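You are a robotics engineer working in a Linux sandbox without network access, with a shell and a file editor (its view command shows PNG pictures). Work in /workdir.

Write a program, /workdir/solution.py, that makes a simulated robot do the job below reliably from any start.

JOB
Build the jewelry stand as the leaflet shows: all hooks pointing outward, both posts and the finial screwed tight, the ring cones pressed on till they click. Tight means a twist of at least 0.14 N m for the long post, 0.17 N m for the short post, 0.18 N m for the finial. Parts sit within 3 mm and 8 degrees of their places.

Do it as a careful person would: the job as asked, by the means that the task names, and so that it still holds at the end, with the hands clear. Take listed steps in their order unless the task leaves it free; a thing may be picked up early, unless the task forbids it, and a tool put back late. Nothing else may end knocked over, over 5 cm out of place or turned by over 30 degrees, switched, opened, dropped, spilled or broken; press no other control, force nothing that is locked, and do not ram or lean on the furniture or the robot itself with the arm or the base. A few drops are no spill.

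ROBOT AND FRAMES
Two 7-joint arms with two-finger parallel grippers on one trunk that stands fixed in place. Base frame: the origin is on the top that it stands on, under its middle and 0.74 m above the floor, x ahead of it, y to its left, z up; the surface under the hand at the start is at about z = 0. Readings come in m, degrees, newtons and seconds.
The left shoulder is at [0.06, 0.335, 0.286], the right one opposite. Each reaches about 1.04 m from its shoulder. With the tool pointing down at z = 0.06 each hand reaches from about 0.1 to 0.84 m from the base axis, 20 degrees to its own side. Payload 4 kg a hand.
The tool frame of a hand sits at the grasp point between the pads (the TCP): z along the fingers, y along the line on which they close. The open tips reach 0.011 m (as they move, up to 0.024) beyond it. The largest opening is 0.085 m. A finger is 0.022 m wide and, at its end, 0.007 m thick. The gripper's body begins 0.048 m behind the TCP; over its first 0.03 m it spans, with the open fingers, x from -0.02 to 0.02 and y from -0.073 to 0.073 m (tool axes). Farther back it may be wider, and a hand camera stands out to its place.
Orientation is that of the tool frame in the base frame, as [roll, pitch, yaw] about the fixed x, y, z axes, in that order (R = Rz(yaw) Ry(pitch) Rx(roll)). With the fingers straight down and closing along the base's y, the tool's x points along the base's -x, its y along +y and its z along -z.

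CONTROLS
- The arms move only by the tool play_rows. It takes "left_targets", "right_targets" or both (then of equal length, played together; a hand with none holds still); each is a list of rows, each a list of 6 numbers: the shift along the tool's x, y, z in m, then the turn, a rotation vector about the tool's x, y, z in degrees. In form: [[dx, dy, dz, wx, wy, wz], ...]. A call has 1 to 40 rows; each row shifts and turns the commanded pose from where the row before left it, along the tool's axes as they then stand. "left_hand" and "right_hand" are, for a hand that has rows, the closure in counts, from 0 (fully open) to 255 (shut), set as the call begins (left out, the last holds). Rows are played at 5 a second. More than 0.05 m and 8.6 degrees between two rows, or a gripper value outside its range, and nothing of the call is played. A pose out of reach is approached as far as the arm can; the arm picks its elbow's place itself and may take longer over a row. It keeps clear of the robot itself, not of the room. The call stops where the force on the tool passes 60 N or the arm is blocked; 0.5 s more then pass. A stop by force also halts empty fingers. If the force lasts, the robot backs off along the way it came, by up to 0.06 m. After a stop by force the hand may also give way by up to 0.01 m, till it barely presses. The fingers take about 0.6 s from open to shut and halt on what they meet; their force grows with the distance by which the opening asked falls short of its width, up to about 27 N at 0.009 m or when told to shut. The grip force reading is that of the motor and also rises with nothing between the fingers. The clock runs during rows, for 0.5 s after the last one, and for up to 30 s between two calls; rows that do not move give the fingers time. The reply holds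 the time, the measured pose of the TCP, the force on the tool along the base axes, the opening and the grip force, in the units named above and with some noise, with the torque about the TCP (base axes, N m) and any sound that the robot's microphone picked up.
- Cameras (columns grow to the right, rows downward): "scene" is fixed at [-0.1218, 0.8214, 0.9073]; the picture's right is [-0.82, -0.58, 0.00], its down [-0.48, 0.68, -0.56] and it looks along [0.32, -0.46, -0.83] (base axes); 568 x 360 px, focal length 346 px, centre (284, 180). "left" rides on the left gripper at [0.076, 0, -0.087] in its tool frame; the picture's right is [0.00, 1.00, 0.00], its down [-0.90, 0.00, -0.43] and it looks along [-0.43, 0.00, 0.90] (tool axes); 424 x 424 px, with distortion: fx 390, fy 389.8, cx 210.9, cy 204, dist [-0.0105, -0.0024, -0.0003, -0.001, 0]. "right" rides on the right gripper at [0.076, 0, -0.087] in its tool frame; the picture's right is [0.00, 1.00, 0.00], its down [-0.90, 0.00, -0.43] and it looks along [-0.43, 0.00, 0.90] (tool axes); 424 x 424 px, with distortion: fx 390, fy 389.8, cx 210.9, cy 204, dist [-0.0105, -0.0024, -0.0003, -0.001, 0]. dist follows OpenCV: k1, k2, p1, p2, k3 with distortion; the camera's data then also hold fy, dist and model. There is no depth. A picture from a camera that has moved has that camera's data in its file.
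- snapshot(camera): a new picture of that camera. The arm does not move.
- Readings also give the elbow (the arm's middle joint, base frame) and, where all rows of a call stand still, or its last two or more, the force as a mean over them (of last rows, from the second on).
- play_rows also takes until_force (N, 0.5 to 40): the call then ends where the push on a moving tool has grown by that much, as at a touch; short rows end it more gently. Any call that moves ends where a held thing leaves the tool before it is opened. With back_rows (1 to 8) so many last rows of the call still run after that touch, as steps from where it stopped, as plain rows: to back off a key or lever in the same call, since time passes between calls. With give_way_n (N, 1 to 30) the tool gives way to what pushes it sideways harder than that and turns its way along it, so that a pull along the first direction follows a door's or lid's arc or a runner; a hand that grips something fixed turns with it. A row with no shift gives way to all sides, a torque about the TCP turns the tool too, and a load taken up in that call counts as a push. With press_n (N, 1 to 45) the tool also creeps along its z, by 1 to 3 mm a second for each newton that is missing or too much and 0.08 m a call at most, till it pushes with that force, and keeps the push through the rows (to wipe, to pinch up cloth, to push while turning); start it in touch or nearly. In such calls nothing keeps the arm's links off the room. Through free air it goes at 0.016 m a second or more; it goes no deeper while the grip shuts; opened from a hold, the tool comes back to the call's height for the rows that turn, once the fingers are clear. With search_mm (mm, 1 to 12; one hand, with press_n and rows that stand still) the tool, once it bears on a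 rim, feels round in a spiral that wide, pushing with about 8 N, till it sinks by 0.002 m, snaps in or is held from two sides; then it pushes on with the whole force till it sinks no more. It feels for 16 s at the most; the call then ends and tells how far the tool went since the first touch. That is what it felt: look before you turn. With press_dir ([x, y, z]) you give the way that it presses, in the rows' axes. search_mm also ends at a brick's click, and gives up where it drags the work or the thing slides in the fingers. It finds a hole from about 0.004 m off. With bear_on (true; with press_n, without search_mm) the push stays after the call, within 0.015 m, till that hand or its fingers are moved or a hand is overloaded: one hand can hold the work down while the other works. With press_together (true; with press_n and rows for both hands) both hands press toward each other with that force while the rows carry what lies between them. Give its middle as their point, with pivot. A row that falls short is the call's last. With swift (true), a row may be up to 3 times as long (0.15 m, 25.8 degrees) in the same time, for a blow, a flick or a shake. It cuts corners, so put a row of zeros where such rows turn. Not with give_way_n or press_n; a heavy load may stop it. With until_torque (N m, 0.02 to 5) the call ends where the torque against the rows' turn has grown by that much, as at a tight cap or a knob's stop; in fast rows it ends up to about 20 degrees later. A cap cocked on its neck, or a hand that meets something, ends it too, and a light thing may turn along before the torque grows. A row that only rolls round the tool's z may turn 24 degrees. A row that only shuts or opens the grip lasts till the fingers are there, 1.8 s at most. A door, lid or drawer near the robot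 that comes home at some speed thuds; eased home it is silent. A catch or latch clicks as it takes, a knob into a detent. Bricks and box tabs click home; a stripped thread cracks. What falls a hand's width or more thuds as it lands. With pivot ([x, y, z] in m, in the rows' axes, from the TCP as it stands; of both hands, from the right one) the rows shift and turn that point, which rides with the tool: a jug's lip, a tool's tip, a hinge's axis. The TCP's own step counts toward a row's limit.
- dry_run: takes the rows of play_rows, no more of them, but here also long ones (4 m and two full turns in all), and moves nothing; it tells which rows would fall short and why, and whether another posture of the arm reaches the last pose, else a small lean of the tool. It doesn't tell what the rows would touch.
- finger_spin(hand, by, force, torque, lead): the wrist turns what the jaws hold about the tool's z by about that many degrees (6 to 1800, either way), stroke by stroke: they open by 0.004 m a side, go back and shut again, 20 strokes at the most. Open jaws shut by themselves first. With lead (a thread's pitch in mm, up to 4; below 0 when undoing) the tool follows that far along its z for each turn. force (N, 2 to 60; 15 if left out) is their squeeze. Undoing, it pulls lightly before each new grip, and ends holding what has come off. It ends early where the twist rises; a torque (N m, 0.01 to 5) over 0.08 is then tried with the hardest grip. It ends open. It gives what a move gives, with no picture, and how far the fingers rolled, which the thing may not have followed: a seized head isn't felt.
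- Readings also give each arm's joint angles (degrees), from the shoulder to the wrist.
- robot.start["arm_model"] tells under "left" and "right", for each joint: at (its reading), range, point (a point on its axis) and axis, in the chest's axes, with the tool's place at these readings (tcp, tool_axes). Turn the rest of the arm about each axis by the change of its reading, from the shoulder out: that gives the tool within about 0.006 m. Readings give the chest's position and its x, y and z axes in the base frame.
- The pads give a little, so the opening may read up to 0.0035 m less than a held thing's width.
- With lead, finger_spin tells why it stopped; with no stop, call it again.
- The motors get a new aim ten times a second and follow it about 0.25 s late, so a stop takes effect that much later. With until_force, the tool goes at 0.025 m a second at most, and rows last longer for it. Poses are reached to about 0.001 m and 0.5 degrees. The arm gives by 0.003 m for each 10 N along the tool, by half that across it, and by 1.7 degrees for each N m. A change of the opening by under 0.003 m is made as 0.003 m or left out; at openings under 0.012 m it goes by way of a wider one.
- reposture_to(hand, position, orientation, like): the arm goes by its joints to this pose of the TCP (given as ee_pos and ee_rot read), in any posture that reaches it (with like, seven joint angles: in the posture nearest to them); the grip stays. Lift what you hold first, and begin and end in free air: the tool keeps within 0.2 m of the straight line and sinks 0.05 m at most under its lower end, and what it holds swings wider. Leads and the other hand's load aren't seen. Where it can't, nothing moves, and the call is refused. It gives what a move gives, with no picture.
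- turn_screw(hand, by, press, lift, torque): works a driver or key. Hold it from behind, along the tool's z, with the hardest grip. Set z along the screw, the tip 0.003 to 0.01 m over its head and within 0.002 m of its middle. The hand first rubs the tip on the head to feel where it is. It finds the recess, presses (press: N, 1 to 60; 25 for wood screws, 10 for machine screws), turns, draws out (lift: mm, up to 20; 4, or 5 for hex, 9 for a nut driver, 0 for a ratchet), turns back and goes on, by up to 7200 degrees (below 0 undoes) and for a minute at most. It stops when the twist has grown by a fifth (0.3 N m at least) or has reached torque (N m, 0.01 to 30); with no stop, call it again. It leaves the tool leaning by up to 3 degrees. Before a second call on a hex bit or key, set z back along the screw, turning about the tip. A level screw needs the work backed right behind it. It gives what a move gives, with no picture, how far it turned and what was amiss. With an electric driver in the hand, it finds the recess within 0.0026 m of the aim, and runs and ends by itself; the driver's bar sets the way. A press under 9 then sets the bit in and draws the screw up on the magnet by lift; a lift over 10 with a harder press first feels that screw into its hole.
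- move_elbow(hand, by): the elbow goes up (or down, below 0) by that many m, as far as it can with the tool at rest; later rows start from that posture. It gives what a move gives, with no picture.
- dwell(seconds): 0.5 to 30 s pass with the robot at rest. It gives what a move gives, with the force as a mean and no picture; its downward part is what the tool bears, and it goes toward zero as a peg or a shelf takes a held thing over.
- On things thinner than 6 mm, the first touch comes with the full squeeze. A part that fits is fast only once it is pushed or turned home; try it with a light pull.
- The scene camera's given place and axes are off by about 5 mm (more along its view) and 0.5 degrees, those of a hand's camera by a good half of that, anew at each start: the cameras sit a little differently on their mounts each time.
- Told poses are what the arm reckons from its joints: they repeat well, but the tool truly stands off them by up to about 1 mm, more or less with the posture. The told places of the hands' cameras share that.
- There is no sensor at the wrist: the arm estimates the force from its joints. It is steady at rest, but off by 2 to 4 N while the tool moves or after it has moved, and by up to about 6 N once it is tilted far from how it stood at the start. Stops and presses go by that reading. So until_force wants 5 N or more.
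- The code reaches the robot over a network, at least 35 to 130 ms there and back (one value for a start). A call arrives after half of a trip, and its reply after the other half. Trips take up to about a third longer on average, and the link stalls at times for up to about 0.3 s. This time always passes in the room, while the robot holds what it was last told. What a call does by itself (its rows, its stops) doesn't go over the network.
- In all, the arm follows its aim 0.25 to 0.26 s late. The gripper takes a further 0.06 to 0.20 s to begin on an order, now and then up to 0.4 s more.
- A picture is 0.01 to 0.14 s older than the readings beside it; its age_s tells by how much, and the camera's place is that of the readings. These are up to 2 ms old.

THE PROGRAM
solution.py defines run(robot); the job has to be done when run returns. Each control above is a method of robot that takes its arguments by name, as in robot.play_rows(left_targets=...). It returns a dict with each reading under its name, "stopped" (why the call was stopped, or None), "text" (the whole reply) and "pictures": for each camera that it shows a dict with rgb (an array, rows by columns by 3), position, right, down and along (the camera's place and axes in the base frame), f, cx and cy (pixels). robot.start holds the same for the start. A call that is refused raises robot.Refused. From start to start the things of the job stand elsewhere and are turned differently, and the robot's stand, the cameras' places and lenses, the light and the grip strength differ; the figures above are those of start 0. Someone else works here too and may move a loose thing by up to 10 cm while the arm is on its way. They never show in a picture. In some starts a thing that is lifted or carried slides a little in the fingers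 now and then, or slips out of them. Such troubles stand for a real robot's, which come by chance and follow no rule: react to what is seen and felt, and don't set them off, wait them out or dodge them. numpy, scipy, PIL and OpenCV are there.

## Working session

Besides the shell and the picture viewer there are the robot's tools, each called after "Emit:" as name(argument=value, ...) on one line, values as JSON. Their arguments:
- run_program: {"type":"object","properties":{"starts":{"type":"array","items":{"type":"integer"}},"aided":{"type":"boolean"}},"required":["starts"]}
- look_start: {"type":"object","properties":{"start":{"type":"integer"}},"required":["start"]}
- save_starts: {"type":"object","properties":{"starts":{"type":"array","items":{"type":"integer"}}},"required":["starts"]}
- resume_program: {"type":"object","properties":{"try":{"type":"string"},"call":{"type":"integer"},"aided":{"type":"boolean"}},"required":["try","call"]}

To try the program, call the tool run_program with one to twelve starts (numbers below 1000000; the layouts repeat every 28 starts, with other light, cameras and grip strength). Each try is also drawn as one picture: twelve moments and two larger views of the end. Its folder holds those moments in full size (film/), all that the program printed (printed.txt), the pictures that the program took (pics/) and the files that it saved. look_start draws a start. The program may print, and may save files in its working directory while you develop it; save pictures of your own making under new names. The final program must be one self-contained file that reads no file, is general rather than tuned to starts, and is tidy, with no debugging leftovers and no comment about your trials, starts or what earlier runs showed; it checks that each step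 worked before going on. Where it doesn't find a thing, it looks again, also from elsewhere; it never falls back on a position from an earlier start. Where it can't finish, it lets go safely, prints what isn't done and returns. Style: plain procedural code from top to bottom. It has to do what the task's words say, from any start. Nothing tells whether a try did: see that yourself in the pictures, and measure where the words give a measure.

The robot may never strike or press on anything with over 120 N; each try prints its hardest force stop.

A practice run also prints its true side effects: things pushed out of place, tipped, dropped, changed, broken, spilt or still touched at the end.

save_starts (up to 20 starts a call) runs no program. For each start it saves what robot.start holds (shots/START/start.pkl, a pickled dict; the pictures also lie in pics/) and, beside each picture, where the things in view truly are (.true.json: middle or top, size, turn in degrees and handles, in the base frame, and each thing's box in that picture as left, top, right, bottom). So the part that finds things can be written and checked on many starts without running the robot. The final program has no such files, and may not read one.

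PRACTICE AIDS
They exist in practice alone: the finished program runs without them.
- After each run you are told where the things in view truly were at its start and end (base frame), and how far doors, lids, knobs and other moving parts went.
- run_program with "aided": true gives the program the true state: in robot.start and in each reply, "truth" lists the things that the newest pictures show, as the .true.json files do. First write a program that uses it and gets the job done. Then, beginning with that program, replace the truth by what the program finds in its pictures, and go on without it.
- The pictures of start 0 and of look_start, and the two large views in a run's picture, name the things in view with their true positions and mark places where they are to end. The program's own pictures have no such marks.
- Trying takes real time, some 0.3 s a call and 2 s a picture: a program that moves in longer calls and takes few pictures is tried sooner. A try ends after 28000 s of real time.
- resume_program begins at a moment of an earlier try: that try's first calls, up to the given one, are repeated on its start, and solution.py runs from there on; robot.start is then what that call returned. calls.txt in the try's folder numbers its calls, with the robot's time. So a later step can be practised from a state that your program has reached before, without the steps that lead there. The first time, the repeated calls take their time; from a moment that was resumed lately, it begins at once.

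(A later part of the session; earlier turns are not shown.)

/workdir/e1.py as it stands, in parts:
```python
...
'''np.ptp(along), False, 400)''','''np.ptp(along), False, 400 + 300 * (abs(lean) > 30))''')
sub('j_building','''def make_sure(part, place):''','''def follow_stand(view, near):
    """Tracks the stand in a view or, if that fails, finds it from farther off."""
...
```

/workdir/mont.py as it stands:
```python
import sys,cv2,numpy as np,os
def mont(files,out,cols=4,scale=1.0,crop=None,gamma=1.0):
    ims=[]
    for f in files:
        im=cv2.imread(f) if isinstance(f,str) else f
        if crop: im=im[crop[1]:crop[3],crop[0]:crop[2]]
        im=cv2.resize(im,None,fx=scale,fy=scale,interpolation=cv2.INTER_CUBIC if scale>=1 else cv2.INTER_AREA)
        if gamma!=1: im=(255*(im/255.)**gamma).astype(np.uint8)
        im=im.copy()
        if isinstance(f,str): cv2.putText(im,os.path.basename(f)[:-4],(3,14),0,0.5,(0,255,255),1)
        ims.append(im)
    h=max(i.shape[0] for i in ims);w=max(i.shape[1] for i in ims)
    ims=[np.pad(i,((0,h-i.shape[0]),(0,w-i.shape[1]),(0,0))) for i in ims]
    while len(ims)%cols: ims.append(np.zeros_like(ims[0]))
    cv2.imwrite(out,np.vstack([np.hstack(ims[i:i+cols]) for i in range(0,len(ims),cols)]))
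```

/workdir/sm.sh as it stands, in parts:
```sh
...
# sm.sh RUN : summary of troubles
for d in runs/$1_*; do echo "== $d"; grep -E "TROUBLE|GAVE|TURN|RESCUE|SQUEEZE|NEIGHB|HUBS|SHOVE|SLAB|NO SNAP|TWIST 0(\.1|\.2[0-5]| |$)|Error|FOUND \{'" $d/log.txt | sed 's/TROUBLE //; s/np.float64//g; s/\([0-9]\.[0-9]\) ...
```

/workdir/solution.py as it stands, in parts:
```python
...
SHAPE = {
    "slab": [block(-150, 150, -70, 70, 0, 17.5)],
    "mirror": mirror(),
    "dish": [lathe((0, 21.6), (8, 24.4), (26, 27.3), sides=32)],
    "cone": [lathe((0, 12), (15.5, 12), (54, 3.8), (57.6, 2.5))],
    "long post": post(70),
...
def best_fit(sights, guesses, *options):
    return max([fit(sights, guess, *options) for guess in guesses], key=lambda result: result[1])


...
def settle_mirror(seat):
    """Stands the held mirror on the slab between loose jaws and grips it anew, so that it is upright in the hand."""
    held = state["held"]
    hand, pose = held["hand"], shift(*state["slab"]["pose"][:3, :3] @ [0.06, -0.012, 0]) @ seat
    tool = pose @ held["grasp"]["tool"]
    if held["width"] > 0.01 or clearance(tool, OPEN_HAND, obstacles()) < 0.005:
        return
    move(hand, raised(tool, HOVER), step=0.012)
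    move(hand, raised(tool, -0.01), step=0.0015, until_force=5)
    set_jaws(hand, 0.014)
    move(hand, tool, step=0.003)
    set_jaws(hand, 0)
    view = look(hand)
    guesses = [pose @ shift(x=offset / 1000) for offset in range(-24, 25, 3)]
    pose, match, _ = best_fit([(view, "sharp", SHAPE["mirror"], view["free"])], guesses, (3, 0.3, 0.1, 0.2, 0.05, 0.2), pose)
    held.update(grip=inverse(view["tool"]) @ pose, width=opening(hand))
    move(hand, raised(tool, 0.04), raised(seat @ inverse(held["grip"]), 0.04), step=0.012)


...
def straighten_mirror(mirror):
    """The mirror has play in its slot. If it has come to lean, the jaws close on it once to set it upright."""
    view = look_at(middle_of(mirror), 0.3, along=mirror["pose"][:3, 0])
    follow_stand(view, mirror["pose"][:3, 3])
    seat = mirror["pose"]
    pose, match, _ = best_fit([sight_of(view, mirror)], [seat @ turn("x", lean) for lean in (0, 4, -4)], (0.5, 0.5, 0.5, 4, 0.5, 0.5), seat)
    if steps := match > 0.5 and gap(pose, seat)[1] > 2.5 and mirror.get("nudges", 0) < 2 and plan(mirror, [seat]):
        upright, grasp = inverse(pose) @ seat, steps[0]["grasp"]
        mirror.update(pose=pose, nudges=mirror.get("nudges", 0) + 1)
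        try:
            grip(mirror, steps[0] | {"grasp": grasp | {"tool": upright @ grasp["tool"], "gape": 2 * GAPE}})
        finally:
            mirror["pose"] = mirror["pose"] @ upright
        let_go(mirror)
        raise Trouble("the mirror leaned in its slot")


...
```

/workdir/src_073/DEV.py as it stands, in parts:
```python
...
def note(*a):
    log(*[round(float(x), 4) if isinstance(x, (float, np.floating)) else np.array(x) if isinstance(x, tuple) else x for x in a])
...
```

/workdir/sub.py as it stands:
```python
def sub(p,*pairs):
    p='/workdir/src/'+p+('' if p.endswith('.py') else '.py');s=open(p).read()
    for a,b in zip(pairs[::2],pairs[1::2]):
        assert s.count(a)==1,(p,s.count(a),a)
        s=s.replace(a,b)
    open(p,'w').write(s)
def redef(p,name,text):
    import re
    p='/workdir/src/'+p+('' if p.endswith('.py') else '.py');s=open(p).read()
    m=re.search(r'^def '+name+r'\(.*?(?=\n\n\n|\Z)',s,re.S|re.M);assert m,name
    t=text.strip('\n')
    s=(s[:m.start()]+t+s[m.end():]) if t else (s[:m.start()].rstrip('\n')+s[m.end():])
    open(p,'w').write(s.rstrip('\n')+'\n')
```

View /workdir/tmp/m.png

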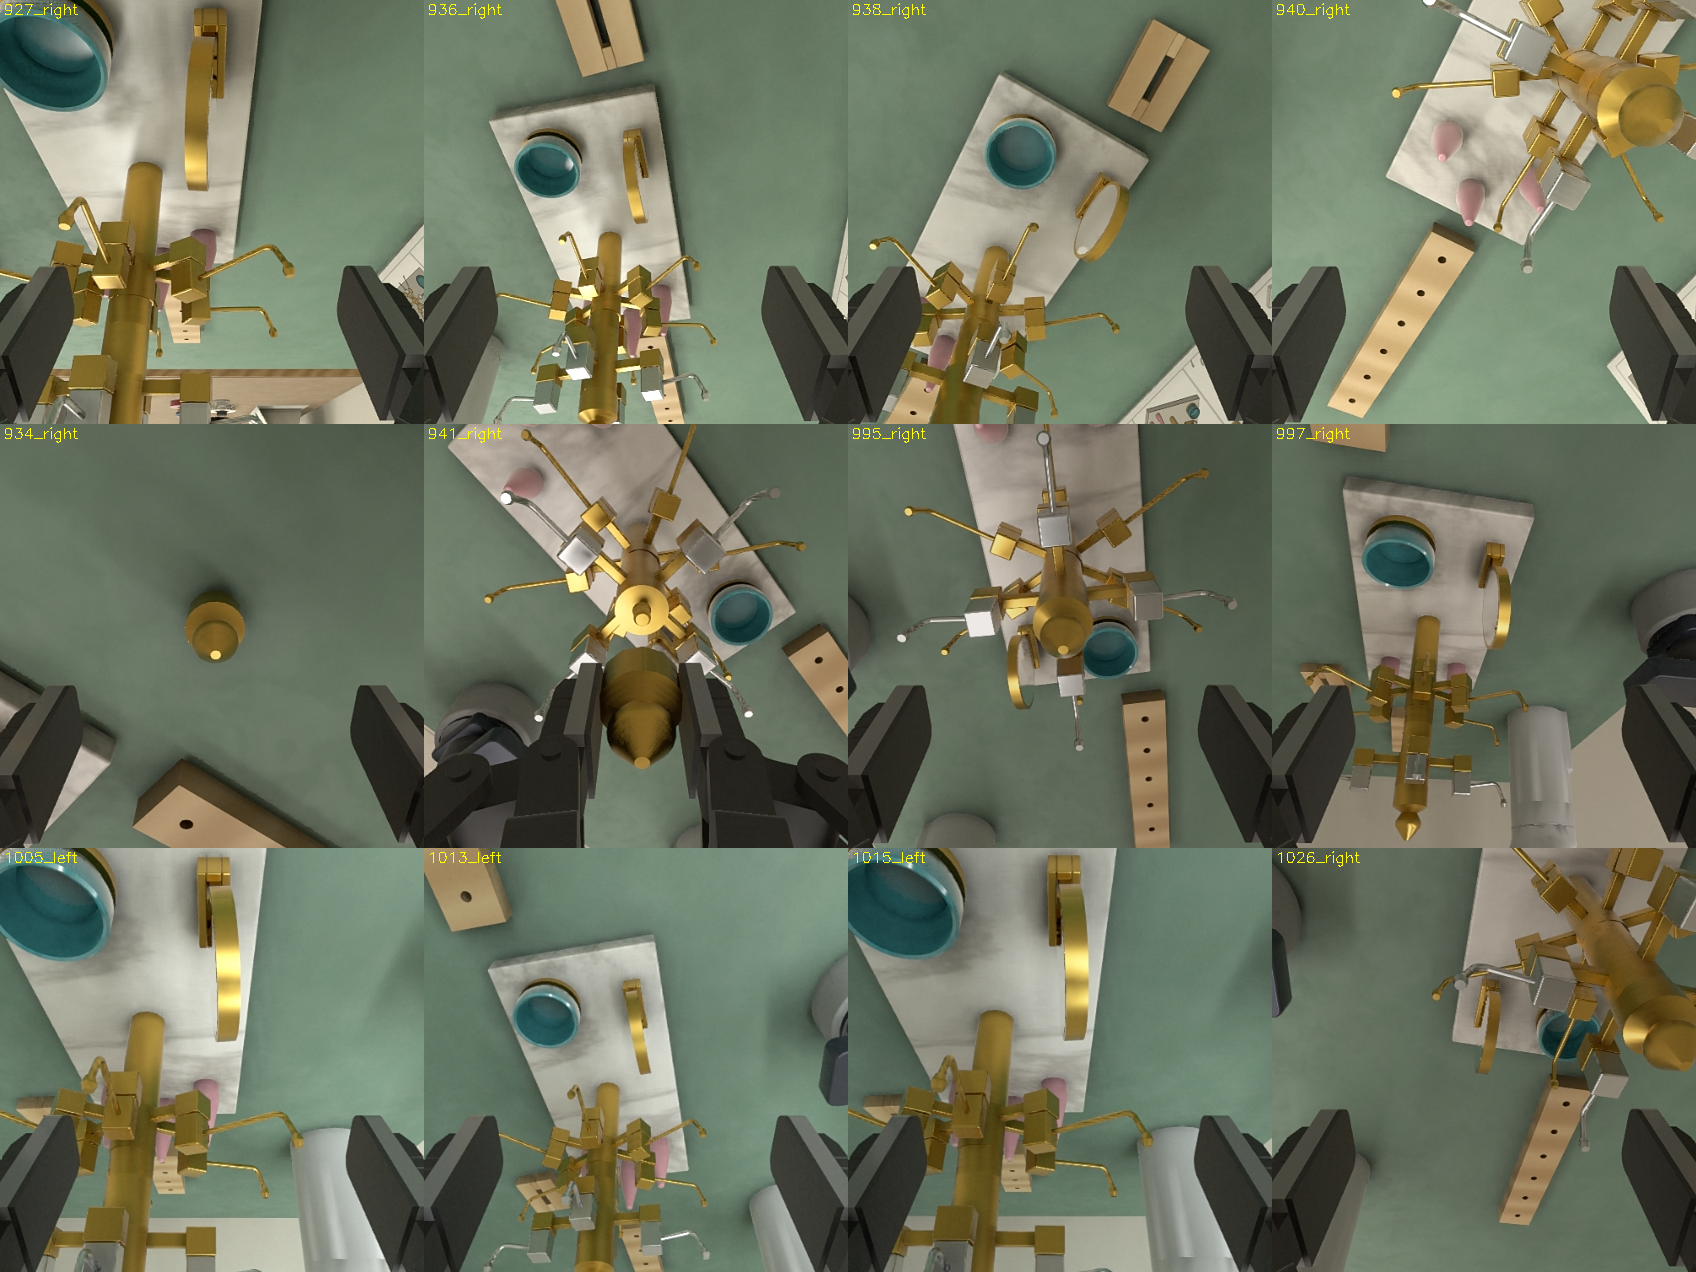

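```bash
cd /workdir && grep -H "HUBS" runs/0[4-6]*/log.txt | grep -v "\[\]" | sed 's/np.float64//g' | python -c "
import sys,re
a=[(l[5:8],[round(float(x)) for x in re.findall(r'-?\d+\.\d+',l.split('HUBS')[1])]) for l in sys.stdin]
import itertools
for k,g in itertools.groupby(a,key=lambda x:x[0]): print(k,[x[1] for x in g])
"; for r in 045 050 052 056 060; do grep -h "^DRAG" runs/${r}_*/solution.py | sort | uniq -c; done; sed -n 1,30p solution.py; grep -n -i "start [0-9]\|trial\|earlier run\|debug\|truth\|open(" solution.py
```

```text
040 [[0, -1], [-3, 0], [-3, -1], [-3, -2], [-2, 1], [1, 2], [-1, -4], [0, 3], [0, 0], [-1, 1], [3, -3], [-1, -1]]
041 [[1, -1], [-2, 1], [0, -1], [0, -4], [-1, 0], [2, -2], [-1, 0], [1, -2], [1, 1]]
042 [[18, 0]]
044 [[0, 0], [1, 0], [2, -1], [0, 0], [-1, -4], [1, -3], [2, -1], [-1, -2], [-3, 1], [-1, 4], [-2, -1]]
048 [[-1, 1], [0, -2], [0, 0], [-1, -2], [1, 0], [1, 0], [1, 0], [5, -1], [-1, 1], [2, -4], [-2, 1]]
056 [[4, -1], [2, -2], [3, -1], [2, 3], [0, -2], [-1, 0], [1, -1], [1, -1]]
060 [[0, 1], [0, 0], [-1, -1], [-1, 1], [-4, -1], [4, 0], [-2, -2], [-2, 3], [1, 0], [-2, -1], [-2, -1]]
      1 DRAG = {"six-way hub": 0.5, "four-way hub": 6}
     12 DRAG = {"six-way hub": 0.5, "four-way hub": 6}
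      1 DRAG = {"six-way hub": 0.5, "four-way hub": 6}
     10 DRAG = {"six-way hub": 0.5, "four-way hub": 6}
     12 DRAG = {"six-way hub": 0.5, "four-way hub": 6}
"""Builds the jewelry stand.

The hand cameras survey the table. Each part is then picked up in the leaflet's order, stood up by way of the
table where need be, measured in the fingers, lowered into its seat, made fast, and checked by eye.
"""

from contextlib import suppress
from itertools import islice, takewhile

import cv2
import numpy as np
from scipy.spatial import ConvexHull, cKDTree
from scipy.spatial.transform import Rotation

HANDS = ("left", "right")
OTHER = {"left": "right", "right": "left"}
SHOULDER = {"left": np.array([0.06, 0.33, 0.286]), "right": np.array([0.06, -0.33, 0.286])}
JOINT_SIGN = {"left": np.array([-1, 1, 1, 1, 1, 1, 1]), "right": np.array([1, 1, -1, 1, -1, 1, -1])}
UPPER_ARM, FOREARM, WRIST_TO_TCP = 0.4208, 0.3144, 0.3095
OPEN = 0.0853
STILL = [0.0] * 6
RANDOM = np.random.default_rng(0)

state = {}


# ---------------------------------------------------------------- poses

def shift(x=0.0, y=0.0, z=0.0):
    pose = np.eye(4)
```

```bash
cd /workdir && python - <<'E'
from sub import *
sub('j_building','''    pose, match, _ = best_fit([(view, "sharp", SHAPE["mirror"], view["free"])], guesses, (3, 0.3, 0.1, 0.2, 0.05, 0.2), pose)
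    note("SETTLED", match, ''','''    pose = best_fit([(view, "sharp", SHAPE["mirror"], view["free"])], guesses, (3, 0.3, 0.1, 0.2, 0.05, 0.2), pose)[0]
    note("SETTLED", ''','mirror.get("nudges", 0) < 2','mirror.get("nudges", 0) < 4','"four-way hub": 6}','"four-way hub": 5.5}')
E
python final.py && cp solution.py tmp/final_074.py && rm -rf src_074 && cp -r src src_074 && diff tmp/final_073.py solution.py
```

```text
undefined set() 2267 lines; longest 159
1753c1753
< DRAG = {"six-way hub": 0.5, "four-way hub": 6}
---
> DRAG = {"six-way hub": 0.5, "four-way hub": 5.5}
1906c1906
<     pose, match, _ = best_fit([(view, "sharp", SHAPE["mirror"], view["free"])], guesses, (3, 0.3, 0.1, 0.2, 0.05, 0.2), pose)
---
>     pose = best_fit([(view, "sharp", SHAPE["mirror"], view["free"])], guesses, (3, 0.3, 0.1, 0.2, 0.05, 0.2), pose)[0]
1987c1987
<     if steps := match > 0.5 and gap(pose, seat)[1] > 2.5 and mirror.get("nudges", 0) < 2 and plan(mirror, [seat]):
---
>     if steps := match > 0.5 and gap(pose, seat)[1] > 2.5 and mirror.get("nudges", 0) < 4 and plan(mirror, [seat]):
```

Emit:
run_program(starts=[2824,2825,2826,2827,2828,2829,2830,2831,2832,2833,2834,2835])

```text
start 2824: the program ran to its end; ended at 949 s after 413 calls; force stops 0; side effects: none; picture: runs/074_start2824/film.png
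truly, at the start (base frame, m): marble slab middle [0.29, -0.35, 0.016], turned -90.0 degrees; earring dish middle [0.45, 0.056, 0.013], turned 162.0 degrees; two-sided mirror middle [0.369, -0.134, 0.041], turned -109.0 degrees; six-way hub middle [0.448, -0.662, 0.013], turned 72.0 degrees; long hook middle [0.28, -0.596, 0.005], turned -64.0 degrees; long hook middle [0.265, -0.704, 0.007], turned -65.0 degrees; long hook middle [0.091, -0.781, 0.007], turned -151.0 degrees; long hook middle [0.082, -0.491, 0.007], turned 168.0 degrees; long hook middle [0.381, -0.792, 0.007], turned -123.0 degrees; long hook middle [0.035, -0.653, 0.007], turned 174.0 degrees; four-way hub middle [0.08, -0.154, 0.013], turned -26.0 degrees; short hook middle [0.364, -0.05, 0.007], turned 23.0 degrees; short hook middle [0.261, -0.021, 0.02], turned 19.0 degrees; ring cone middle [0.421, -0.261, 0.008], turned 38.0 degrees; ring cone middle [0.165, -0.411, 0.008], turned 107.0 degrees; ring cone middle [0.132, -0.65, 0.008], turned 89.0 degrees
truly, at the end (base frame, m): marble slab middle [0.283, -0.348, 0.016], turned -88.0 degrees; earring dish middle [0.25, -0.241, 0.031], turned 117.0 degrees; two-sided mirror middle [0.323, -0.247, 0.059], turned -88.0 degrees; six-way hub middle [0.448, -0.662, 0.013], turned 72.0 degrees; long hook middle [0.28, -0.596, 0.005], turned -64.0 degrees; long hook middle [0.265, -0.704, 0.007], turned -65.0 degrees; long hook middle [0.091, -0.781, 0.007], turned -151.0 degrees; long hook middle [0.082, -0.491, 0.007], turned 168.0 degrees; long hook middle [0.381, -0.792, 0.007], turned -123.0 degrees; long hook middle [0.035, -0.653, 0.007], turned 174.0 degrees; four-way hub middle [0.08, -0.154, 0.013], turned -26.0 degrees; short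 hook middle [0.364, -0.05, 0.007], turned 23.0 degrees; short hook middle [0.261, -0.021, 0.02], turned 19.0 degrees; ring cone middle [0.287, -0.473, 0.047], turned -97.0 degrees; ring cone middle [0.246, -0.439, 0.047], turned 78.0 degrees; ring cone middle [0.326, -0.436, 0.047], turned -52.0 degrees
At the dish: the dish was not gripped well.
At the dish: the dish is not where it was.
At the dish: the stand does not look as expected.
At the cone: the cone is not where it was.
At the long post: there was no way to fit a long post.
At the long post: there was no way to fit a long post.
At the long post: there was no way to fit a long post.
At the long post: there was no way to fit a long post.
At the long post: there was no way to fit a long post.
At the long post: there was no way to fit a long post.
At the long post: there was no way to fit a long post.
At the long post: there was no way to fit a long post.
At the long post: there was no way to fit a long post.
At the long post: there was no way to fit a long post.
At the long post: there was no way to fit a long post.
At the long post: there was no way to fit a long post.
At the long post: there was no way to fit a long post.
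At the long post: there was no way to fit a long post.
At the long post: there was no way to fit a long post.
Stopped: no way was found to fit the long post.
Not done: 1 x long post not fitted, 1 x six-way hub not fitted, 6 x long hook not fitted, 1 x short post not fitted, 1 x four-way hub not fitted, 4 x short hook not fitted, 1 x finial not fitted.

start 2825: the program ran to its end; ended at 2239 s after 821 calls; force stops 0; side effects: none; picture: runs/074_start2825/film.png
truly, at the start (base frame, m): marble slab middle [0.279, -0.053, 0.016], turned -91.0 degrees; earring dish middle [0.171, 0.155, 0.013], turned 50.0 degrees; two-sided mirror middle [0.285, 0.155, 0.041], turned -72.0 degrees; six-way hub middle [0.461, -0.277, 0.013], turned -75.0 degrees; long hook middle [0.493, -0.039, 0.007], turned -106.0 degrees; long hook middle [0.14, -0.46, 0.007], turned 51.0 degrees; long hook middle [0.448, -0.589, 0.007], turned 122.0 degrees; long hook middle [0.111, -0.45, 0.007], turned -150.0 degrees; long hook middle [0.272, -0.337, 0.007], turned 97.0 degrees; long hook middle [0.392, -0.385, 0.007], turned 40.0 degrees; four-way hub middle [0.453, 0.331, 0.013], turned 12.0 degrees; short hook middle [0.466, 0.041, 0.007], turned -17.0 degrees; short hook middle [0.387, 0.155, 0.007], turned 4.0 degrees; ring cone middle [0.141, -0.3, 0.008], turned 155.0 degrees; ring cone middle [0.226, -0.433, 0.008], turned -64.0 degrees; ring cone middle [0.487, -0.408, 0.008], turned 174.0 degrees
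truly, at the end (base frame, m): marble slab middle [0.279, -0.053, 0.016], turned -91.0 degrees; earring dish middle [0.255, 0.055, 0.031], turned -2.0 degrees; two-sided mirror middle [0.328, 0.046, 0.059], turned -91.0 degrees; six-way hub middle [0.279, -0.053, 0.101], turned -91.0 degrees; long hook middle [0.277, -0.119, 0.108], turned -93.0 degrees; long hook middle [0.281, 0.014, 0.106], turned 89.0 degrees; long hook middle [0.336, -0.088, 0.106], turned -31.0 degrees; long hook middle [0.221, -0.084, 0.108], turned -152.0 degrees; long hook middle [0.223, -0.018, 0.108], turned 149.0 degrees; long hook middle [0.338, -0.021, 0.106], turned 29.0 degrees; four-way hub middle [0.278, -0.053, 0.167], turned -90.0 degrees; short hook middle [0.334, -0.053, 0.174], turned 0.0 degrees; short hook middle [0.279, -0.109, 0.174], turned -89.0 degrees; short hook middle [0.223, -0.054, 0.174], turned 180.0 degrees; short hook middle [0.278, 0.002, 0.174], turned 90.0 degrees; ring cone middle [0.276, -0.178, 0.047], turned -62.0 degrees
At the long hook: there was no way to fit a long hook.
At the long hook: there was no way to fit a long hook.
At the long hook: there was no way to fit a long hook.
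The stand is built.

start 2826: the program ran to its end; ended at 1821 s after 744 calls; force stops 0; side effects: none; picture: runs/074_start2826/film.png
truly, at the start (base frame, m): marble slab middle [0.248, -0.248, 0.016], turned -94.0 degrees; earring dish middle [0.451, 0.101, 0.013], turned 2.0 degrees; two-sided mirror middle [0.323, -0.037, 0.041], turned -104.0 degrees; six-way hub middle [0.452, -0.44, 0.013], turned -86.0 degrees; long hook middle [0.19, -0.752, 0.007], turned -97.0 degrees; long hook middle [0.471, -0.634, 0.007], turned -57.0 degrees; long hook middle [0.474, -0.544, 0.007], turned -132.0 degrees; long hook middle [0.209, -0.46, 0.007], turned -132.0 degrees; long hook middle [0.351, -0.577, 0.007], turned 79.0 degrees; long hook middle [0.095, -0.614, 0.007], turned 162.0 degrees; four-way hub middle [0.45, -0.027, 0.013], turned -82.0 degrees; short hook middle [0.08, -0.066, 0.007], turned -36.0 degrees; short hook middle [0.247, -0.028, 0.007], turned -176.0 degrees; ring cone middle [0.266, -0.741, 0.008], turned -45.0 degrees; ring cone middle [0.411, -0.765, 0.008], turned -89.0 degrees; ring cone middle [0.589, -0.506, 0.008], turned -48.0 degrees
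truly, at the end (base frame, m): marble slab middle [0.248, -0.247, 0.016], turned -94.0 degrees; earring dish middle [0.228, -0.137, 0.031], turned -36.0 degrees; two-sided mirror middle [0.301, -0.151, 0.059], turned -94.0 degrees; six-way hub middle [0.248, -0.247, 0.101], turned -33.0 degrees; long hook middle [0.192, -0.211, 0.106], turned 147.0 degrees; long hook middle [0.247, -0.313, 0.108], turned -88.0 degrees; long hook middle [0.306, -0.215, 0.108], turned 32.0 degrees; long hook middle [0.19, -0.278, 0.108], turned -150.0 degrees; long hook middle [0.304, -0.281, 0.108], turned -29.0 degrees; long hook middle [0.252, -0.18, 0.106], turned 87.0 degrees; four-way hub middle [0.42, 0.06, 0.013], turned -89.0 degrees; short hook middle [0.378, 0.299, 0.007], turned -153.0 degrees; short hook middle [0.08, -0.066, 0.007], turned -36.0 degrees; ring cone middle [0.202, -0.334, 0.047], turned -104.0 degrees; ring cone middle [0.239, -0.372, 0.047], turned 74.0 degrees; ring cone middle [0.281, -0.34, 0.047], turned -154.0 degrees
At the mirror: the finial slipped out of the fingers.
At the dish: the dish sits badly in the fingers.
At the cone: the cone slipped out of the fingers.
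At the long hook: the long hook slipped out of the fingers.
At the long hook: the long hook was not gripped well.
At the long hook: the long hook slipped out of the fingers.
At the long hook: the long hook sits badly in the fingers.
At the long hook: the long hook slipped out of the fingers.
At the long hook: the long hook slipped out of the fingers.
At the four-way hub: the stand does not look as expected.
At the four-way hub: the slab is not where it was.
At the four-way hub: the slab is not where it was.
At the four-way hub: the slab is not where it was.
At the four-way hub: the slab is not where it was.
At the four-way hub: the slab is not where it was.
At the four-way hub: the slab is not where it was.
At the four-way hub: the slab is not where it was.
At the four-way hub: the slab is not where it was.
At the four-way hub: the slab is not where it was.
At the four-way hub: the slab is not where it was.
At the four-way hub: the slab is not where it was.
At the four-way hub: the slab is not where it was.
At the four-way hub: the slab is not where it was.
At the four-way hub: the slab is not where it was.
At the four-way hub: the slab is not where it was.
Stopped: no way was found to fit the four-way hub.
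Not done: 1 x four-way hub not fitted, 4 x short hook not fitted, 1 x finial not fitted.

start 2827: the program ran to its end; ended at 2078 s after 773 calls; force stops 0; side effects: none; picture: runs/074_start2827/film.png
truly, at the start (base frame, m): marble slab middle [0.29, -0.05, 0.016], turned -90.0 degrees; earring dish middle [0.136, 0.181, 0.013], turned -124.0 degrees; two-sided mirror middle [0.326, 0.167, 0.041], turned -105.0 degrees; six-way hub middle [0.534, -0.445, 0.013], turned -19.0 degrees; long hook middle [0.389, -0.323, 0.007], turned 0.0 degrees; long hook middle [0.383, -0.457, 0.007], turned 118.0 degrees; long hook middle [0.562, -0.323, 0.007], turned -81.0 degrees; long hook middle [0.432, -0.576, 0.007], turned -171.0 degrees; long hook middle [0.197, -0.335, 0.007], turned 20.0 degrees; long hook middle [0.172, -0.467, 0.007], turned 14.0 degrees; four-way hub middle [0.447, 0.223, 0.013], turned -90.0 degrees; short hook middle [0.347, 0.394, 0.007], turned 56.0 degrees; short hook middle [0.558, 0.314, 0.007], turned -33.0 degrees; short hook middle [0.478, 0.327, 0.007], turned 175.0 degrees; short hook middle [0.458, 0.026, 0.007], turned -23.0 degrees; ring cone middle [0.491, -0.149, 0.008], turned -63.0 degrees
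truly, at the end (base frame, m): marble slab middle [0.29, -0.05, 0.016], turned -90.0 degrees; earring dish middle [0.262, 0.058, 0.031], turned -135.0 degrees; two-sided mirror middle [0.336, 0.05, 0.059], turned -90.0 degrees; six-way hub middle [0.29, -0.051, 0.101], turned 31.0 degrees; long hook middle [0.232, -0.019, 0.106], turned 151.0 degrees; long hook middle [0.289, 0.016, 0.106], turned 91.0 degrees; long hook middle [0.292, -0.117, 0.106], turned -89.0 degrees; long hook middle [0.348, -0.082, 0.108], turned -29.0 degrees; long hook middle [0.233, -0.085, 0.106], turned -149.0 degrees; long hook middle [0.348, -0.016, 0.106], turned 31.0 degrees; four-way hub middle [0.29, -0.051, 0.167], turned 1.0 degrees; short hook middle [0.289, 0.005, 0.174], turned 90.0 degrees; short hook middle [0.346, -0.05, 0.174], turned 0.0 degrees; short hook middle [0.291, -0.106, 0.174], turned -90.0 degrees; short hook middle [0.234, -0.051, 0.174], turned -180.0 degrees; ring cone middle [0.33, -0.14, 0.047], turned 117.0 degrees
The stand is built.

start 2828: the program ran to its end; ended at 2228 s after 845 calls; force stops 0; side effects: none; picture: runs/074_start2828/film.png
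truly, at the start (base frame, m): marble slab middle [0.29, 0.25, 0.016], turned -90.0 degrees; earring dish middle [0.132, 0.675, 0.013], turned -169.0 degrees; two-sided mirror middle [0.369, 0.499, 0.041], turned -87.0 degrees; six-way hub middle [0.46, 0.276, 0.013], turned -48.0 degrees; long hook middle [0.39, -0.033, 0.007], turned -126.0 degrees; long hook middle [0.508, 0.093, 0.007], turned 133.0 degrees; long hook middle [0.411, -0.163, 0.007], turned 1.0 degrees; long hook middle [0.222, -0.179, 0.007], turned -167.0 degrees; long hook middle [0.126, 0.151, 0.007], turned -42.0 degrees; four-way hub middle [0.47, 0.625, 0.013], turned 163.0 degrees; short hook middle [0.338, 0.62, 0.007], turned 101.0 degrees; short hook middle [0.244, 0.452, 0.007], turned -80.0 degrees; short hook middle [0.591, 0.5, 0.007], turned -21.0 degrees; ring cone middle [0.243, 0.037, 0.008], turned -134.0 degrees; ring cone middle [0.163, 0.281, 0.008], turned 9.0 degrees; ring cone middle [0.115, -0.003, 0.008], turned -116.0 degrees
truly, at the end (base frame, m): marble slab middle [0.29, 0.249, 0.016], turned -90.0 degrees; earring dish middle [0.262, 0.357, 0.031], turned 122.0 degrees; two-sided mirror middle [0.335, 0.349, 0.059], turned -90.0 degrees; six-way hub middle [0.289, 0.249, 0.101], turned 29.0 degrees; long hook middle [0.232, 0.217, 0.108], turned -149.0 degrees; long hook middle [0.286, 0.184, 0.108], turned -93.0 degrees; long hook middle [0.291, 0.316, 0.106], turned 89.0 degrees; long hook middle [0.233, 0.283, 0.108], turned 149.0 degrees; long hook middle [0.346, 0.215, 0.108], turned -31.0 degrees; long hook middle [0.348, 0.281, 0.106], turned 29.0 degrees; four-way hub middle [0.289, 0.249, 0.167], turned 89.0 degrees; short hook middle [0.345,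 0.247, 0.174], turned -3.0 degrees; short hook middle [0.291, 0.305, 0.174], turned 89.0 degrees; short hook middle [0.233, 0.251, 0.174], turned 177.0 degrees; short hook middle [0.287, 0.194, 0.174], turned -91.0 degrees; ring cone middle [0.33, 0.159, 0.047], turned -32.0 degrees
At the long hook: the long hook does not look as expected.
The stand is built.

start 2829: the program ran to its end; ended at 2192 s after 809 calls; force stops 0; side effects: none; picture: runs/074_start2829/film.png
truly, at the start (base frame, m): marble slab middle [0.29, 0.25, 0.016], turned -90.0 degrees; earring dish middle [0.422, 0.292, 0.013], turned -12.0 degrees; two-sided mirror middle [0.361, 0.459, 0.041], turned -99.0 degrees; six-way hub middle [0.453, 0.01, 0.013], turned -70.0 degrees; long hook middle [0.167, -0.244, 0.007], turned -89.0 degrees; long hook middle [0.158, 0.261, 0.007], turned 105.0 degrees; long hook middle [0.311, -0.017, 0.02], turned -163.0 degrees; long hook middle [0.118, 0.034, 0.007], turned 159.0 degrees; long hook middle [0.365, -0.107, 0.007], turned 93.0 degrees; four-way hub middle [0.53, 0.572, 0.013], turned -84.0 degrees; short hook middle [0.356, 0.575, 0.007], turned 151.0 degrees; short hook middle [0.435, 0.563, 0.007], turned -145.0 degrees; short hook middle [0.379, 0.693, 0.007], turned -169.0 degrees; ring cone middle [0.486, 0.211, 0.008], turned 154.0 degrees; ring cone middle [0.056, 0.207, 0.008], turned 7.0 degrees; ring cone middle [0.504, -0.115, 0.008], turned 113.0 degrees
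truly, at the end (base frame, m): marble slab middle [0.289, 0.25, 0.016], turned -90.0 degrees; earring dish middle [0.262, 0.358, 0.031], turned -5.0 degrees; two-sided mirror middle [0.335, 0.35, 0.059], turned -90.0 degrees; six-way hub middle [0.289, 0.25, 0.101], turned -30.0 degrees; long hook middle [0.346, 0.283, 0.108], turned 31.0 degrees; long hook middle [0.232, 0.216, 0.106], turned -150.0 degrees; long hook middle [0.29, 0.184, 0.108], turned -90.0 degrees; long hook middle [0.346, 0.217, 0.108], turned -30.0 degrees; long hook middle [0.29, 0.316, 0.108], turned 89.0 degrees; long hook middle [0.231, 0.283, 0.106], turned 151.0 degrees; four-way hub middle [0.29, 0.25, 0.167], turned -95.0 degrees; short hook middle [0.345, 0.246, 0.174], turned -5.0 degrees; short hook middle [0.295, 0.306, 0.174], turned 86.0 degrees; short hook middle [0.286, 0.194, 0.174], turned -94.0 degrees; short hook middle [0.234, 0.254, 0.174], turned 175.0 degrees; ring cone middle [0.289, 0.125, 0.047], turned -52.0 degrees
At the short post: the short post slipped out of the fingers.
At the short post: there was no way to fit a short post.
At the short post: there was no way to fit a short post.
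The stand is built.

start 2830: the program ran to its end; ended at 2478 s after 1129 calls; force stops 0; side effects: none; picture: runs/074_start2830/film.png
truly, at the start (base frame, m): marble slab middle [0.285, -0.148, 0.016], turned -90.0 degrees; earring dish middle [0.146, 0.033, 0.013], turned -146.0 degrees; two-sided mirror middle [0.318, 0.07, 0.041], turned -101.0 degrees; six-way hub middle [0.495, -0.368, 0.013], turned -84.0 degrees; long hook middle [0.442, -0.141, 0.007], turned 123.0 degrees; long hook middle [0.172, -0.574, 0.007], turned -71.0 degrees; long hook middle [0.512, -0.481, 0.007], turned -128.0 degrees; long hook middle [0.161, -0.376, 0.007], turned -158.0 degrees; four-way hub middle [0.5, 0.172, 0.013], turned 76.0 degrees; ring cone middle [0.406, -0.273, 0.008], turned 98.0 degrees; ring cone middle [0.149, -0.344, 0.008], turned -69.0 degrees; ring cone middle [0.246, -0.554, 0.008], turned -38.0 degrees; long post middle [0.482, -0.217, 0.054], turned -85.0 degrees; short post middle [0.458, 0.057, 0.013], turned 69.0 degrees; finial middle [0.258, -0.361, 0.014], turned -174.0 degrees; leaflet middle [0.661, -0.138, 0.133], turned -90.0 degrees
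truly, at the end (base frame, m): marble slab middle [0.285, -0.148, 0.016], turned -90.0 degrees; two-sided mirror middle [0.331, -0.047, 0.059], turned -90.0 degrees; six-way hub middle [0.284, -0.147, 0.101], turned -32.0 degrees; long hook middle [0.343, -0.116, 0.108], turned 28.0 degrees; long hook middle [0.228, -0.112, 0.106], turned 148.0 degrees; long hook middle [0.282, -0.213, 0.108], turned -92.0 degrees; long hook middle [0.287, -0.081, 0.108], turned 88.0 degrees; long hook middle [0.341, -0.182, 0.107], turned -32.0 degrees; long hook middle [0.225, -0.178, 0.106], turned -152.0 degrees; four-way hub middle [0.284, -0.147, 0.167], turned -26.0 degrees; short hook middle [0.309, -0.097, 0.174], turned 64.0 degrees; short hook middle [0.261, -0.198, 0.174], turned -110.0 degrees; short hook middle [0.538, -0.178, 0.023], turned -1.0 degrees; short hook middle [0.335, -0.171, 0.173], turned -23.0 degrees; ring cone middle [0.244, -0.238, 0.047], turned 62.0 degrees; ring cone middle [0.284, -0.273, 0.047], turned 60.0 degrees
At the cone: there was no way to fit a cone.
At the cone: there was no way to fit a cone.
At the cone: the cone was not gripped well.
At the short hook: the short hook did not stay in its seat.
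At the short hook: the short hook does not look as expected.
At the short hook: the short hook sits badly in the fingers.
At the short hook: there is nowhere to put the short hook.
At the short hook: the short hook does not go into its seat.
At the short hook: the short hook does not go into its seat.
At the short hook: the short hook does not go into its seat.
At the short hook: the left arm finds no clear way.
At the short hook: the left arm finds no clear way.
At the short hook: the right arm finds no clear way.
At the short hook: the right arm finds no clear way.
At the short hook: the right arm finds no clear way.
At the short hook: the right arm finds no clear way.
At the short hook: the right arm finds no clear way.
At the short hook: the right arm finds no clear way.
At the short hook: there was no way to fit a short hook.
At the short hook: the right arm finds no clear way.
At the short hook: the right arm finds no clear way.
At the short hook: the right arm finds no clear way.
At the short hook: the right arm finds no clear way.
At the short hook: there was no way to fit a short hook.
At the short hook: the short hook does not go into its seat.
At the short hook: there is nowhere to put the short hook.
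Stopped: no way was found to fit the short hook.
While leaving: there is nowhere to put the short hook.
While leaving: there is nowhere to put the short hook.
While leaving: there is nowhere to put the short hook.
Not done: 2 x short hook not fitted, 1 x finial not fitted.

start 2831: the program ran to its end; ended at 2811 s after 1015 calls; force stops 0; side effects: none; picture: runs/074_start2831/film.png
truly, at the start (base frame, m): marble slab middle [0.356, 0.068, 0.016], turned 4.0 degrees; earring dish middle [0.281, 0.195, 0.013], turned -92.0 degrees; two-sided mirror middle [0.362, 0.272, 0.041], turned -105.0 degrees; six-way hub middle [0.462, -0.167, 0.013], turned -87.0 degrees; long hook middle [0.494, -0.311, 0.007], turned 73.0 degrees; long hook middle [0.234, -0.397, 0.007], turned -74.0 degrees; long hook middle [0.553, -0.224, 0.007], turned 1.0 degrees; long hook middle [0.353, -0.316, 0.007], turned 2.0 degrees; long hook middle [0.108, -0.073, 0.007], turned 103.0 degrees; long hook middle [0.361, -0.238, 0.009], turned -49.0 degrees; four-way hub middle [0.543, 0.358, 0.013], turned -173.0 degrees; short hook middle [0.143, 0.03, 0.007], turned -130.0 degrees; ring cone middle [0.176, -0.301, 0.008], turned -121.0 degrees; ring cone middle [0.452, -0.064, 0.008], turned -75.0 degrees; short post middle [0.109, 0.242, 0.013], turned 3.0 degrees; leaflet middle [0.632, 0.063, 0.133], turned -87.0 degrees
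truly, at the end (base frame, m): marble slab middle [0.356, 0.068, 0.016], turned 4.0 degrees; earring dish middle [0.25, 0.033, 0.031], turned -169.0 degrees; two-sided mirror middle [0.254, 0.108, 0.059], turned -176.0 degrees; six-way hub middle [0.356, 0.068, 0.101], turned -117.0 degrees; long hook middle [0.326, 0.009, 0.108], turned -117.0 degrees; long hook middle [0.319, 0.124, 0.106], turned 123.0 degrees; long hook middle [0.422, 0.071, 0.106], turned 3.0 degrees; long hook middle [0.392, 0.013, 0.108], turned -57.0 degrees; long hook middle [0.29, 0.065, 0.108], turned -179.0 degrees; long hook middle [0.386, 0.126, 0.108], turned 63.0 degrees; four-way hub middle [0.356, 0.067, 0.167], turned 92.0 degrees; short hook middle [0.411, 0.069, 0.174], turned 1.0 degrees; short hook middle [0.3, 0.065, 0.174], turned -176.0 degrees; short hook middle [0.354, 0.123, 0.174], turned 92.0 degrees; short hook middle [0.358, 0.011, 0.174], turned -88.0 degrees; ring cone middle [0.448, 0.034, 0.047], turned -157.0 degrees
At the cone: the cone slipped out of the fingers.
At the cone: the cone slipped out of the fingers.
At the cone: the left arm finds no clear way.
At the cone: the cone slipped out of the fingers.
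At the long hook: the long hook slipped out of the fingers.
At the long hook: the long hook slipped out of the fingers.
At the long hook: there was no way to fit a long hook.
At the long hook: the long hook does not look as expected.
At the long hook: the long hook does not look as expected.
At the long hook: a long hook was missing.
At the long hook: the long hook slipped out of the fingers.
At the long hook: there was no way to fit a long hook.
At the long hook: there was no way to fit a long hook.
At the long hook: the long hook does not look as expected.
At the short hook: the short hook slipped out of the fingers.
At the short hook: the finial does not look as expected.
At the short hook: the short hook slipped out of the fingers.
The stand is built.

start 2832: the program ran to its end; ended at 650 s after 198 calls; force stops 0; side effects: none; picture: runs/074_start2832/film.png
truly, at the start (base frame, m): marble slab middle [0.29, 0.25, 0.016], turned -90.0 degrees; earring dish middle [0.129, 0.426, 0.013], turned -31.0 degrees; two-sided mirror middle [0.378, 0.497, 0.041], turned -56.0 degrees; six-way hub middle [0.187, -0.007, 0.013], turned -119.0 degrees; long hook middle [0.408, 0.041, 0.007], turned -22.0 degrees; long hook middle [0.405, -0.098, 0.007], turned -122.0 degrees; long hook middle [0.55, -0.05, 0.007], turned 61.0 degrees; long hook middle [0.266, -0.069, 0.005], turned 98.0 degrees; four-way hub middle [0.446, 0.385, 0.013], turned 94.0 degrees; short hook middle [0.359, 0.613, 0.007], turned -98.0 degrees; short hook middle [0.484, 0.526, 0.007], turned -15.0 degrees; short hook middle [0.129, 0.651, 0.007], turned 52.0 degrees; short hook middle [0.16, 0.33, 0.007], turned -85.0 degrees; ring cone middle [0.468, 0.179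, 0.008], turned 158.0 degrees; ring cone middle [0.429, -0.184, 0.008], turned -39.0 degrees; ring cone middle [0.154, 0.139, 0.008], turned -129.0 degrees
truly, at the end (base frame, m): marble slab middle [0.29, 0.251, 0.016], turned -90.0 degrees; earring dish middle [0.281, 0.46, 0.013], turned -62.0 degrees; two-sided mirror middle [0.382, 0.317, 0.033], turned 152.0 degrees; six-way hub middle [0.187, -0.007, 0.013], turned -119.0 degrees; long hook middle [0.408, 0.041, 0.007], turned -22.0 degrees; long hook middle [0.405, -0.098, 0.007], turned -122.0 degrees; long hook middle [0.55, -0.05, 0.007], turned 61.0 degrees; long hook middle [0.266, -0.069, 0.005], turned 98.0 degrees; long hook middle [0.187, -0.229, 0.007], turned 97.0 degrees; four-way hub middle [0.481, 0.3, 0.013], turned 90.0 degrees; short hook middle [0.359, 0.613, 0.007], turned -98.0 degrees; short hook middle [0.484, 0.526, 0.007], turned -15.0 degrees; short hook middle [0.129, 0.651, 0.007], turned 52.0 degrees; short hook middle [0.195, -0.125, 0.007], turned -30.0 degrees; ring cone middle [0.468, 0.179, 0.008], turned 158.0 degrees; ring cone middle [0.429, -0.184, 0.008], turned -39.0 degrees
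At the mirror: the mirror slipped out of the fingers.
At the mirror: there was no way to fit a mirror.
At the mirror: the mirror does not look as expected.
At the mirror: there was no way to fit a mirror.
At the mirror: the long hook does not look as expected.
At the mirror: there was no way to fit a mirror.
At the mirror: there was no way to fit a mirror.
At the mirror: the mirror does not go into its seat.
At the mirror: the mirror did not stay in its seat.
At the mirror: there was no way to fit a mirror.
At the mirror: there was no way to fit a mirror.
At the mirror: there was no way to fit a mirror.
At the mirror: there was no way to fit a mirror.
At the mirror: there was no way to fit a mirror.
Stopped: no way was found to fit the mirror.
Not done: 1 x mirror not fitted, 1 x dish not fitted, 3 x cone not fitted, 1 x long post not fitted, 1 x six-way hub not fitted, 6 x long hook not fitted, 1 x short post not fitted, 1 x four-way hub not fitted, 4 x short hook not fitted, 1 x finial not fitted.

start 2833: the program ran to its end; ended at 2050 s after 768 calls; force stops 0; side effects: none; picture: runs/074_start2833/film.png
truly, at the start (base frame, m): marble slab middle [0.277, 0.046, 0.016], turned -93.0 degrees; earring dish middle [0.185, 0.278, 0.013], turned 24.0 degrees; two-sided mirror middle [0.31, 0.258, 0.041], turned -95.0 degrees; six-way hub middle [0.47, -0.157, 0.013], turned 80.0 degrees; long hook middle [0.56, -0.26, 0.007], turned -22.0 degrees; long hook middle [0.375, -0.493, 0.007], turned -8.0 degrees; long hook middle [0.407, -0.48, 0.007], turned -17.0 degrees; long hook middle [0.126, -0.41, 0.007], turned 85.0 degrees; long hook middle [0.19, -0.163, 0.007], turned -111.0 degrees; long hook middle [0.494, -0.351, 0.009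], turned -22.0 degrees; four-way hub middle [0.475, 0.278, 0.013], turned -91.0 degrees; short hook middle [0.166, 0.559, 0.007], turned 71.0 degrees; short hook middle [0.312, 0.358, 0.007], turned 102.0 degrees; short hook middle [0.51, 0.035, 0.007], turned 99.0 degrees; short hook middle [0.417, 0.398, 0.007], turned 108.0 degrees; ring cone middle [0.46, -0.258, 0.008], turned 53.0 degrees
truly, at the end (base frame, m): marble slab middle [0.277, 0.046, 0.016], turned -93.0 degrees; finial middle [0.277, 0.046, 0.199], turned -101.0 degrees
At the long hook: there was no way to fit a long hook.
The stand is built.

start 2834: the program ran to its end; ended at 2133 s after 812 calls; force stops 0; side effects: none; picture: runs/074_start2834/film.png
truly, at the start (base frame, m): marble slab middle [0.29, 0.05, 0.016], turned -90.0 degrees; earring dish middle [0.355, 0.405, 0.013], turned -124.0 degrees; two-sided mirror middle [0.351, 0.276, 0.041], turned -94.0 degrees; six-way hub middle [0.47, -0.325, 0.013], turned 99.0 degrees; long hook middle [0.435, 0.105, 0.007], turned -33.0 degrees; long hook middle [0.418, 0.016, 0.007], turned 148.0 degrees; long hook middle [0.129, -0.063, 0.007], turned -51.0 degrees; long hook middle [0.484, -0.141, 0.007], turned 121.0 degrees; long hook middle [0.17, -0.366, 0.007], turned -73.0 degrees; four-way hub middle [0.458, 0.221, 0.013], turned -152.0 degrees; short hook middle [0.428, 0.356, 0.007], turned 89.0 degrees; short hook middle [0.116, 0.26, 0.007], turned 93.0 degrees; short hook middle [0.584, 0.374, 0.007], turned -165.0 degrees; short hook middle [0.466, 0.423, 0.007], turned 172.0 degrees; ring cone middle [0.249, -0.177, 0.008], turned -80.0 degrees; ring cone middle [0.263, -0.447, 0.008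], turned 81.0 degrees
truly, at the end (base frame, m): marble slab middle [0.29, 0.05, 0.016], turned -90.0 degrees; earring dish middle [0.262, 0.159, 0.031], turned -175.0 degrees; two-sided mirror middle [0.336, 0.15, 0.059], turned -90.0 degrees; six-way hub middle [0.29, 0.05, 0.101], turned 150.0 degrees; long hook middle [0.29, 0.116, 0.108], turned 90.0 degrees; long hook middle [0.232, 0.017, 0.106], turned -150.0 degrees; long hook middle [0.233, 0.083, 0.108], turned 150.0 degrees; long hook middle [0.348, 0.082, 0.106], turned 30.0 degrees; long hook middle [0.347, 0.016, 0.106], turned -30.0 degrees; long hook middle [0.289, -0.016, 0.108], turned -90.0 degrees; four-way hub middle [0.289, 0.05, 0.167], turned 179.0 degrees; short hook middle [0.345, 0.05, 0.174], turned -1.0 degrees; short hook middle [0.291, 0.106, 0.174], turned 85.0 degrees; short hook middle [0.288, -0.005, 0.174], turned -91.0 degrees; short hook middle [0.234, 0.052, 0.174], turned 178.0 degrees; ring cone middle [0.29, -0.075, 0.047], turned -18.0 degrees
At the cone: the left arm finds no clear way.
At the long hook: the long hook was not gripped well.
At the long hook: the long hook is not where it was.
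The stand is built.

start 2835: the program ran to its end; ended at 1499 s after 621 calls; force stops 0; side effects: none; picture: runs/074_start2835/film.png
truly, at the start (base frame, m): marble slab middle [0.24, 0.1, 0.016], turned -90.0 degrees; earring dish middle [0.067, 0.477, 0.013], turned -144.0 degrees; two-sided mirror middle [0.428, 0.22, 0.041], turned -71.0 degrees; six-way hub middle [0.458, -0.256, 0.013], turned 73.0 degrees; long hook middle [0.179, -0.362, 0.007], turned -100.0 degrees; long hook middle [0.189, -0.445, 0.007], turned -157.0 degrees; long hook middle [0.351, -0.306, 0.007], turned -100.0 degrees; long hook middle [0.512, -0.153, 0.007], turned -54.0 degrees; long hook middle [0.115, -0.109, 0.007], turned -178.0 degrees; long hook middle [0.368, -0.378, 0.007], turned -73.0 degrees; four-way hub middle [0.508, 0.469, 0.013], turned -72.0 degrees; short hook middle [0.347, 0.465, 0.007], turned 156.0 degrees; short hook middle [0.346, 0.365, 0.007], turned -146.0 degrees; short hook middle [0.182, 0.31, 0.007], turned 134.0 degrees; short hook middle [0.263, 0.3, 0.007], turned -69.0 degrees; ring cone middle [0.068, 0.069, 0.008], turned 179.0 degrees
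truly, at the end (base frame, m): marble slab middle [0.24, 0.1, 0.016], turned -90.0 degrees; earring dish middle [0.212, 0.208, 0.031], turned 63.0 degrees; two-sided mirror middle [0.286, 0.201, 0.059], turned -90.0 degrees; six-way hub middle [0.24, 0.1, 0.101], turned 150.0 degrees; long hook middle [0.239, 0.166, 0.108], turned 90.0 degrees; long hook middle [0.182, 0.066, 0.106], turned -150.0 degrees; long hook middle [0.182, 0.132, 0.108], turned 150.0 degrees; long hook middle [0.239, 0.033, 0.106], turned -90.0 degrees; long hook middle [0.296, 0.133, 0.108], turned 31.0 degrees; long hook middle [0.297, 0.067, 0.108], turned -30.0 degrees; four-way hub middle [0.508, 0.469, 0.013], turned -72.0 degrees; ring cone middle [0.2, 0.01, 0.047], turned -13.0 degrees; ring cone middle [0.24, -0.025, 0.047], turned 11.0 degrees; ring cone middle [0.28, 0.01, 0.047], turned 28.0 degrees; long post middle [0.24, 0.1, 0.072], turned -80.0 degrees; short post middle [0.734, -0.493, 0.013], turned -20.0 degrees
At the cone: the cone slipped out of the fingers.
At the short post: the short post slipped out of the fingers.
At the short post: the short post slipped out of the fingers.
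At the short post: there was no way to fit a short post.
At the short post: there was no way to fit a short post.
At the short post: there was no way to fit a short post.
At the short post: there was no way to fit a short post.
At the short post: there was no way to fit a short post.
At the short post: a short post was missing.
At the short post: there was no way to fit a short post.
At the short post: there was no way to fit a short post.
At the short post: there was no way to fit a short post.
At the short post: there was no way to fit a short post.
At the short post: there was no way to fit a short post.
Stopped: no way was found to fit the short post.
Not done: 1 x short post not fitted, 1 x four-way hub not fitted, 4 x short hook not fitted, 1 x finial not fitted.
```

```bash
cd /workdir && cmp solution.py tmp/final_074.py; python - <<'E'
import glob,os
from mont import mont
def pics(r): return sorted(glob.glob(f'runs/074_start{r}/pics/*.png'),key=lambda f:int(os.path.basename(f).split('_')[0]))
a,b,c=pics(2824),pics(2826),pics(2835)
mont([a[-20],a[-14],a[-8],a[-2],a[-1]]+b[-18:-13]+[c[-12],c[-8],c[-4],c[-2],c[-1]],'tmp/m.png',5,.85,gamma=.8)
d=pics(2832); print(len(d))
mont(d[20:23]+d[-21:],'tmp/m2.png',6,.7,gamma=.8)
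E
tail -60 runs/074_start2824/calls.txt | awk '{printf "%s:%s:%s ", $1,$2,substr($4,1,4)}'; echo; tail -50 runs/074_start2835/calls.txt | awk '{printf "%s:%s:%s ", $1,$2,substr($4,1,4)}'
```

```text
62
354:813.4:play 355:814.7:play 356:815.7:play 357:817.4:play 358:820.9:repo 359:823.6:repo 360:824.8:play 361:824.9:snap 362:830.1:repo 363:831.9:repo 364:833.6:repo 365:835.5:repo 366:835.5:snap 367:840.9:play 368:843.0:play 369:844.1:play 370:847.1:play 371:848.7:repo 372:848.8:snap 373:852.0:play 374:853.4:play 375:854.3:play 376:856.1:play 377:858.1:repo 378:859.4:play 379:859.5:snap 380:866.1:play 381:868.1:repo 382:870.1:repo 383:872.2:repo 384:874.5:repo 385:878.2:play 386:881.5:play 387:884.4:play 388:898.3:repo 389:899.6:play 390:899.7:snap 391:901.5:repo 392:901.6:snap 393:910.4:repo 394:915.6:repo 395:915.7:snap 396:918.8:play 397:920.9:play 398:922.3:play 399:925.2:play 400:927.0:repo 401:928.2:repo 402:928.3:snap 403:931.5:play 404:932.9:play 405:933.9:play 406:935.6:play 407:937.5:repo 408:939.0:repo 409:940.6:repo 410:942.2:repo 411:943.5:play 412:943.6:snap 413:948.6:repo 
572:1368.4:repo 573:1368.4:snap 574:1370.9:repo 575:1370.9:snap 576:1375.5:repo 577:1379.7:repo 578:1379.7:snap 579:1382.5:repo 580:1382.5:snap 581:1384.8:repo 582:1384.9:snap 583:1390.2:repo 584:1390.3:snap 585:1393.3:repo 586:1397.8:repo 587:1397.9:snap 588:1400.3:repo 589:1400.4:snap 590:1405.1:repo 591:1405.2:snap 592:1409.4:repo 593:1413.3:repo 594:1413.3:snap 595:1425.0:repo 596:1430.1:repo 597:1430.1:snap 598:1431.8:repo 599:1431.8:snap 600:1439.4:repo 601:1442.3:repo 602:1442.3:snap 603:1449.4:repo 604:1453.0:repo 605:1456.2:repo 606:1458.9:repo 607:1459.0:snap 608:1464.1:repo 609:1464.2:snap 610:1467.4:repo 611:1470.0:repo 612:1470.0:snap 613:1475.4:repo 614:1475.5:snap 615:1478.9:repo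 616:1485.3:repo 617:1485.3:snap 618:1487.8:repo 619:1487.9:snap 620:1493.7:repo 621:1499.0:repo 
```

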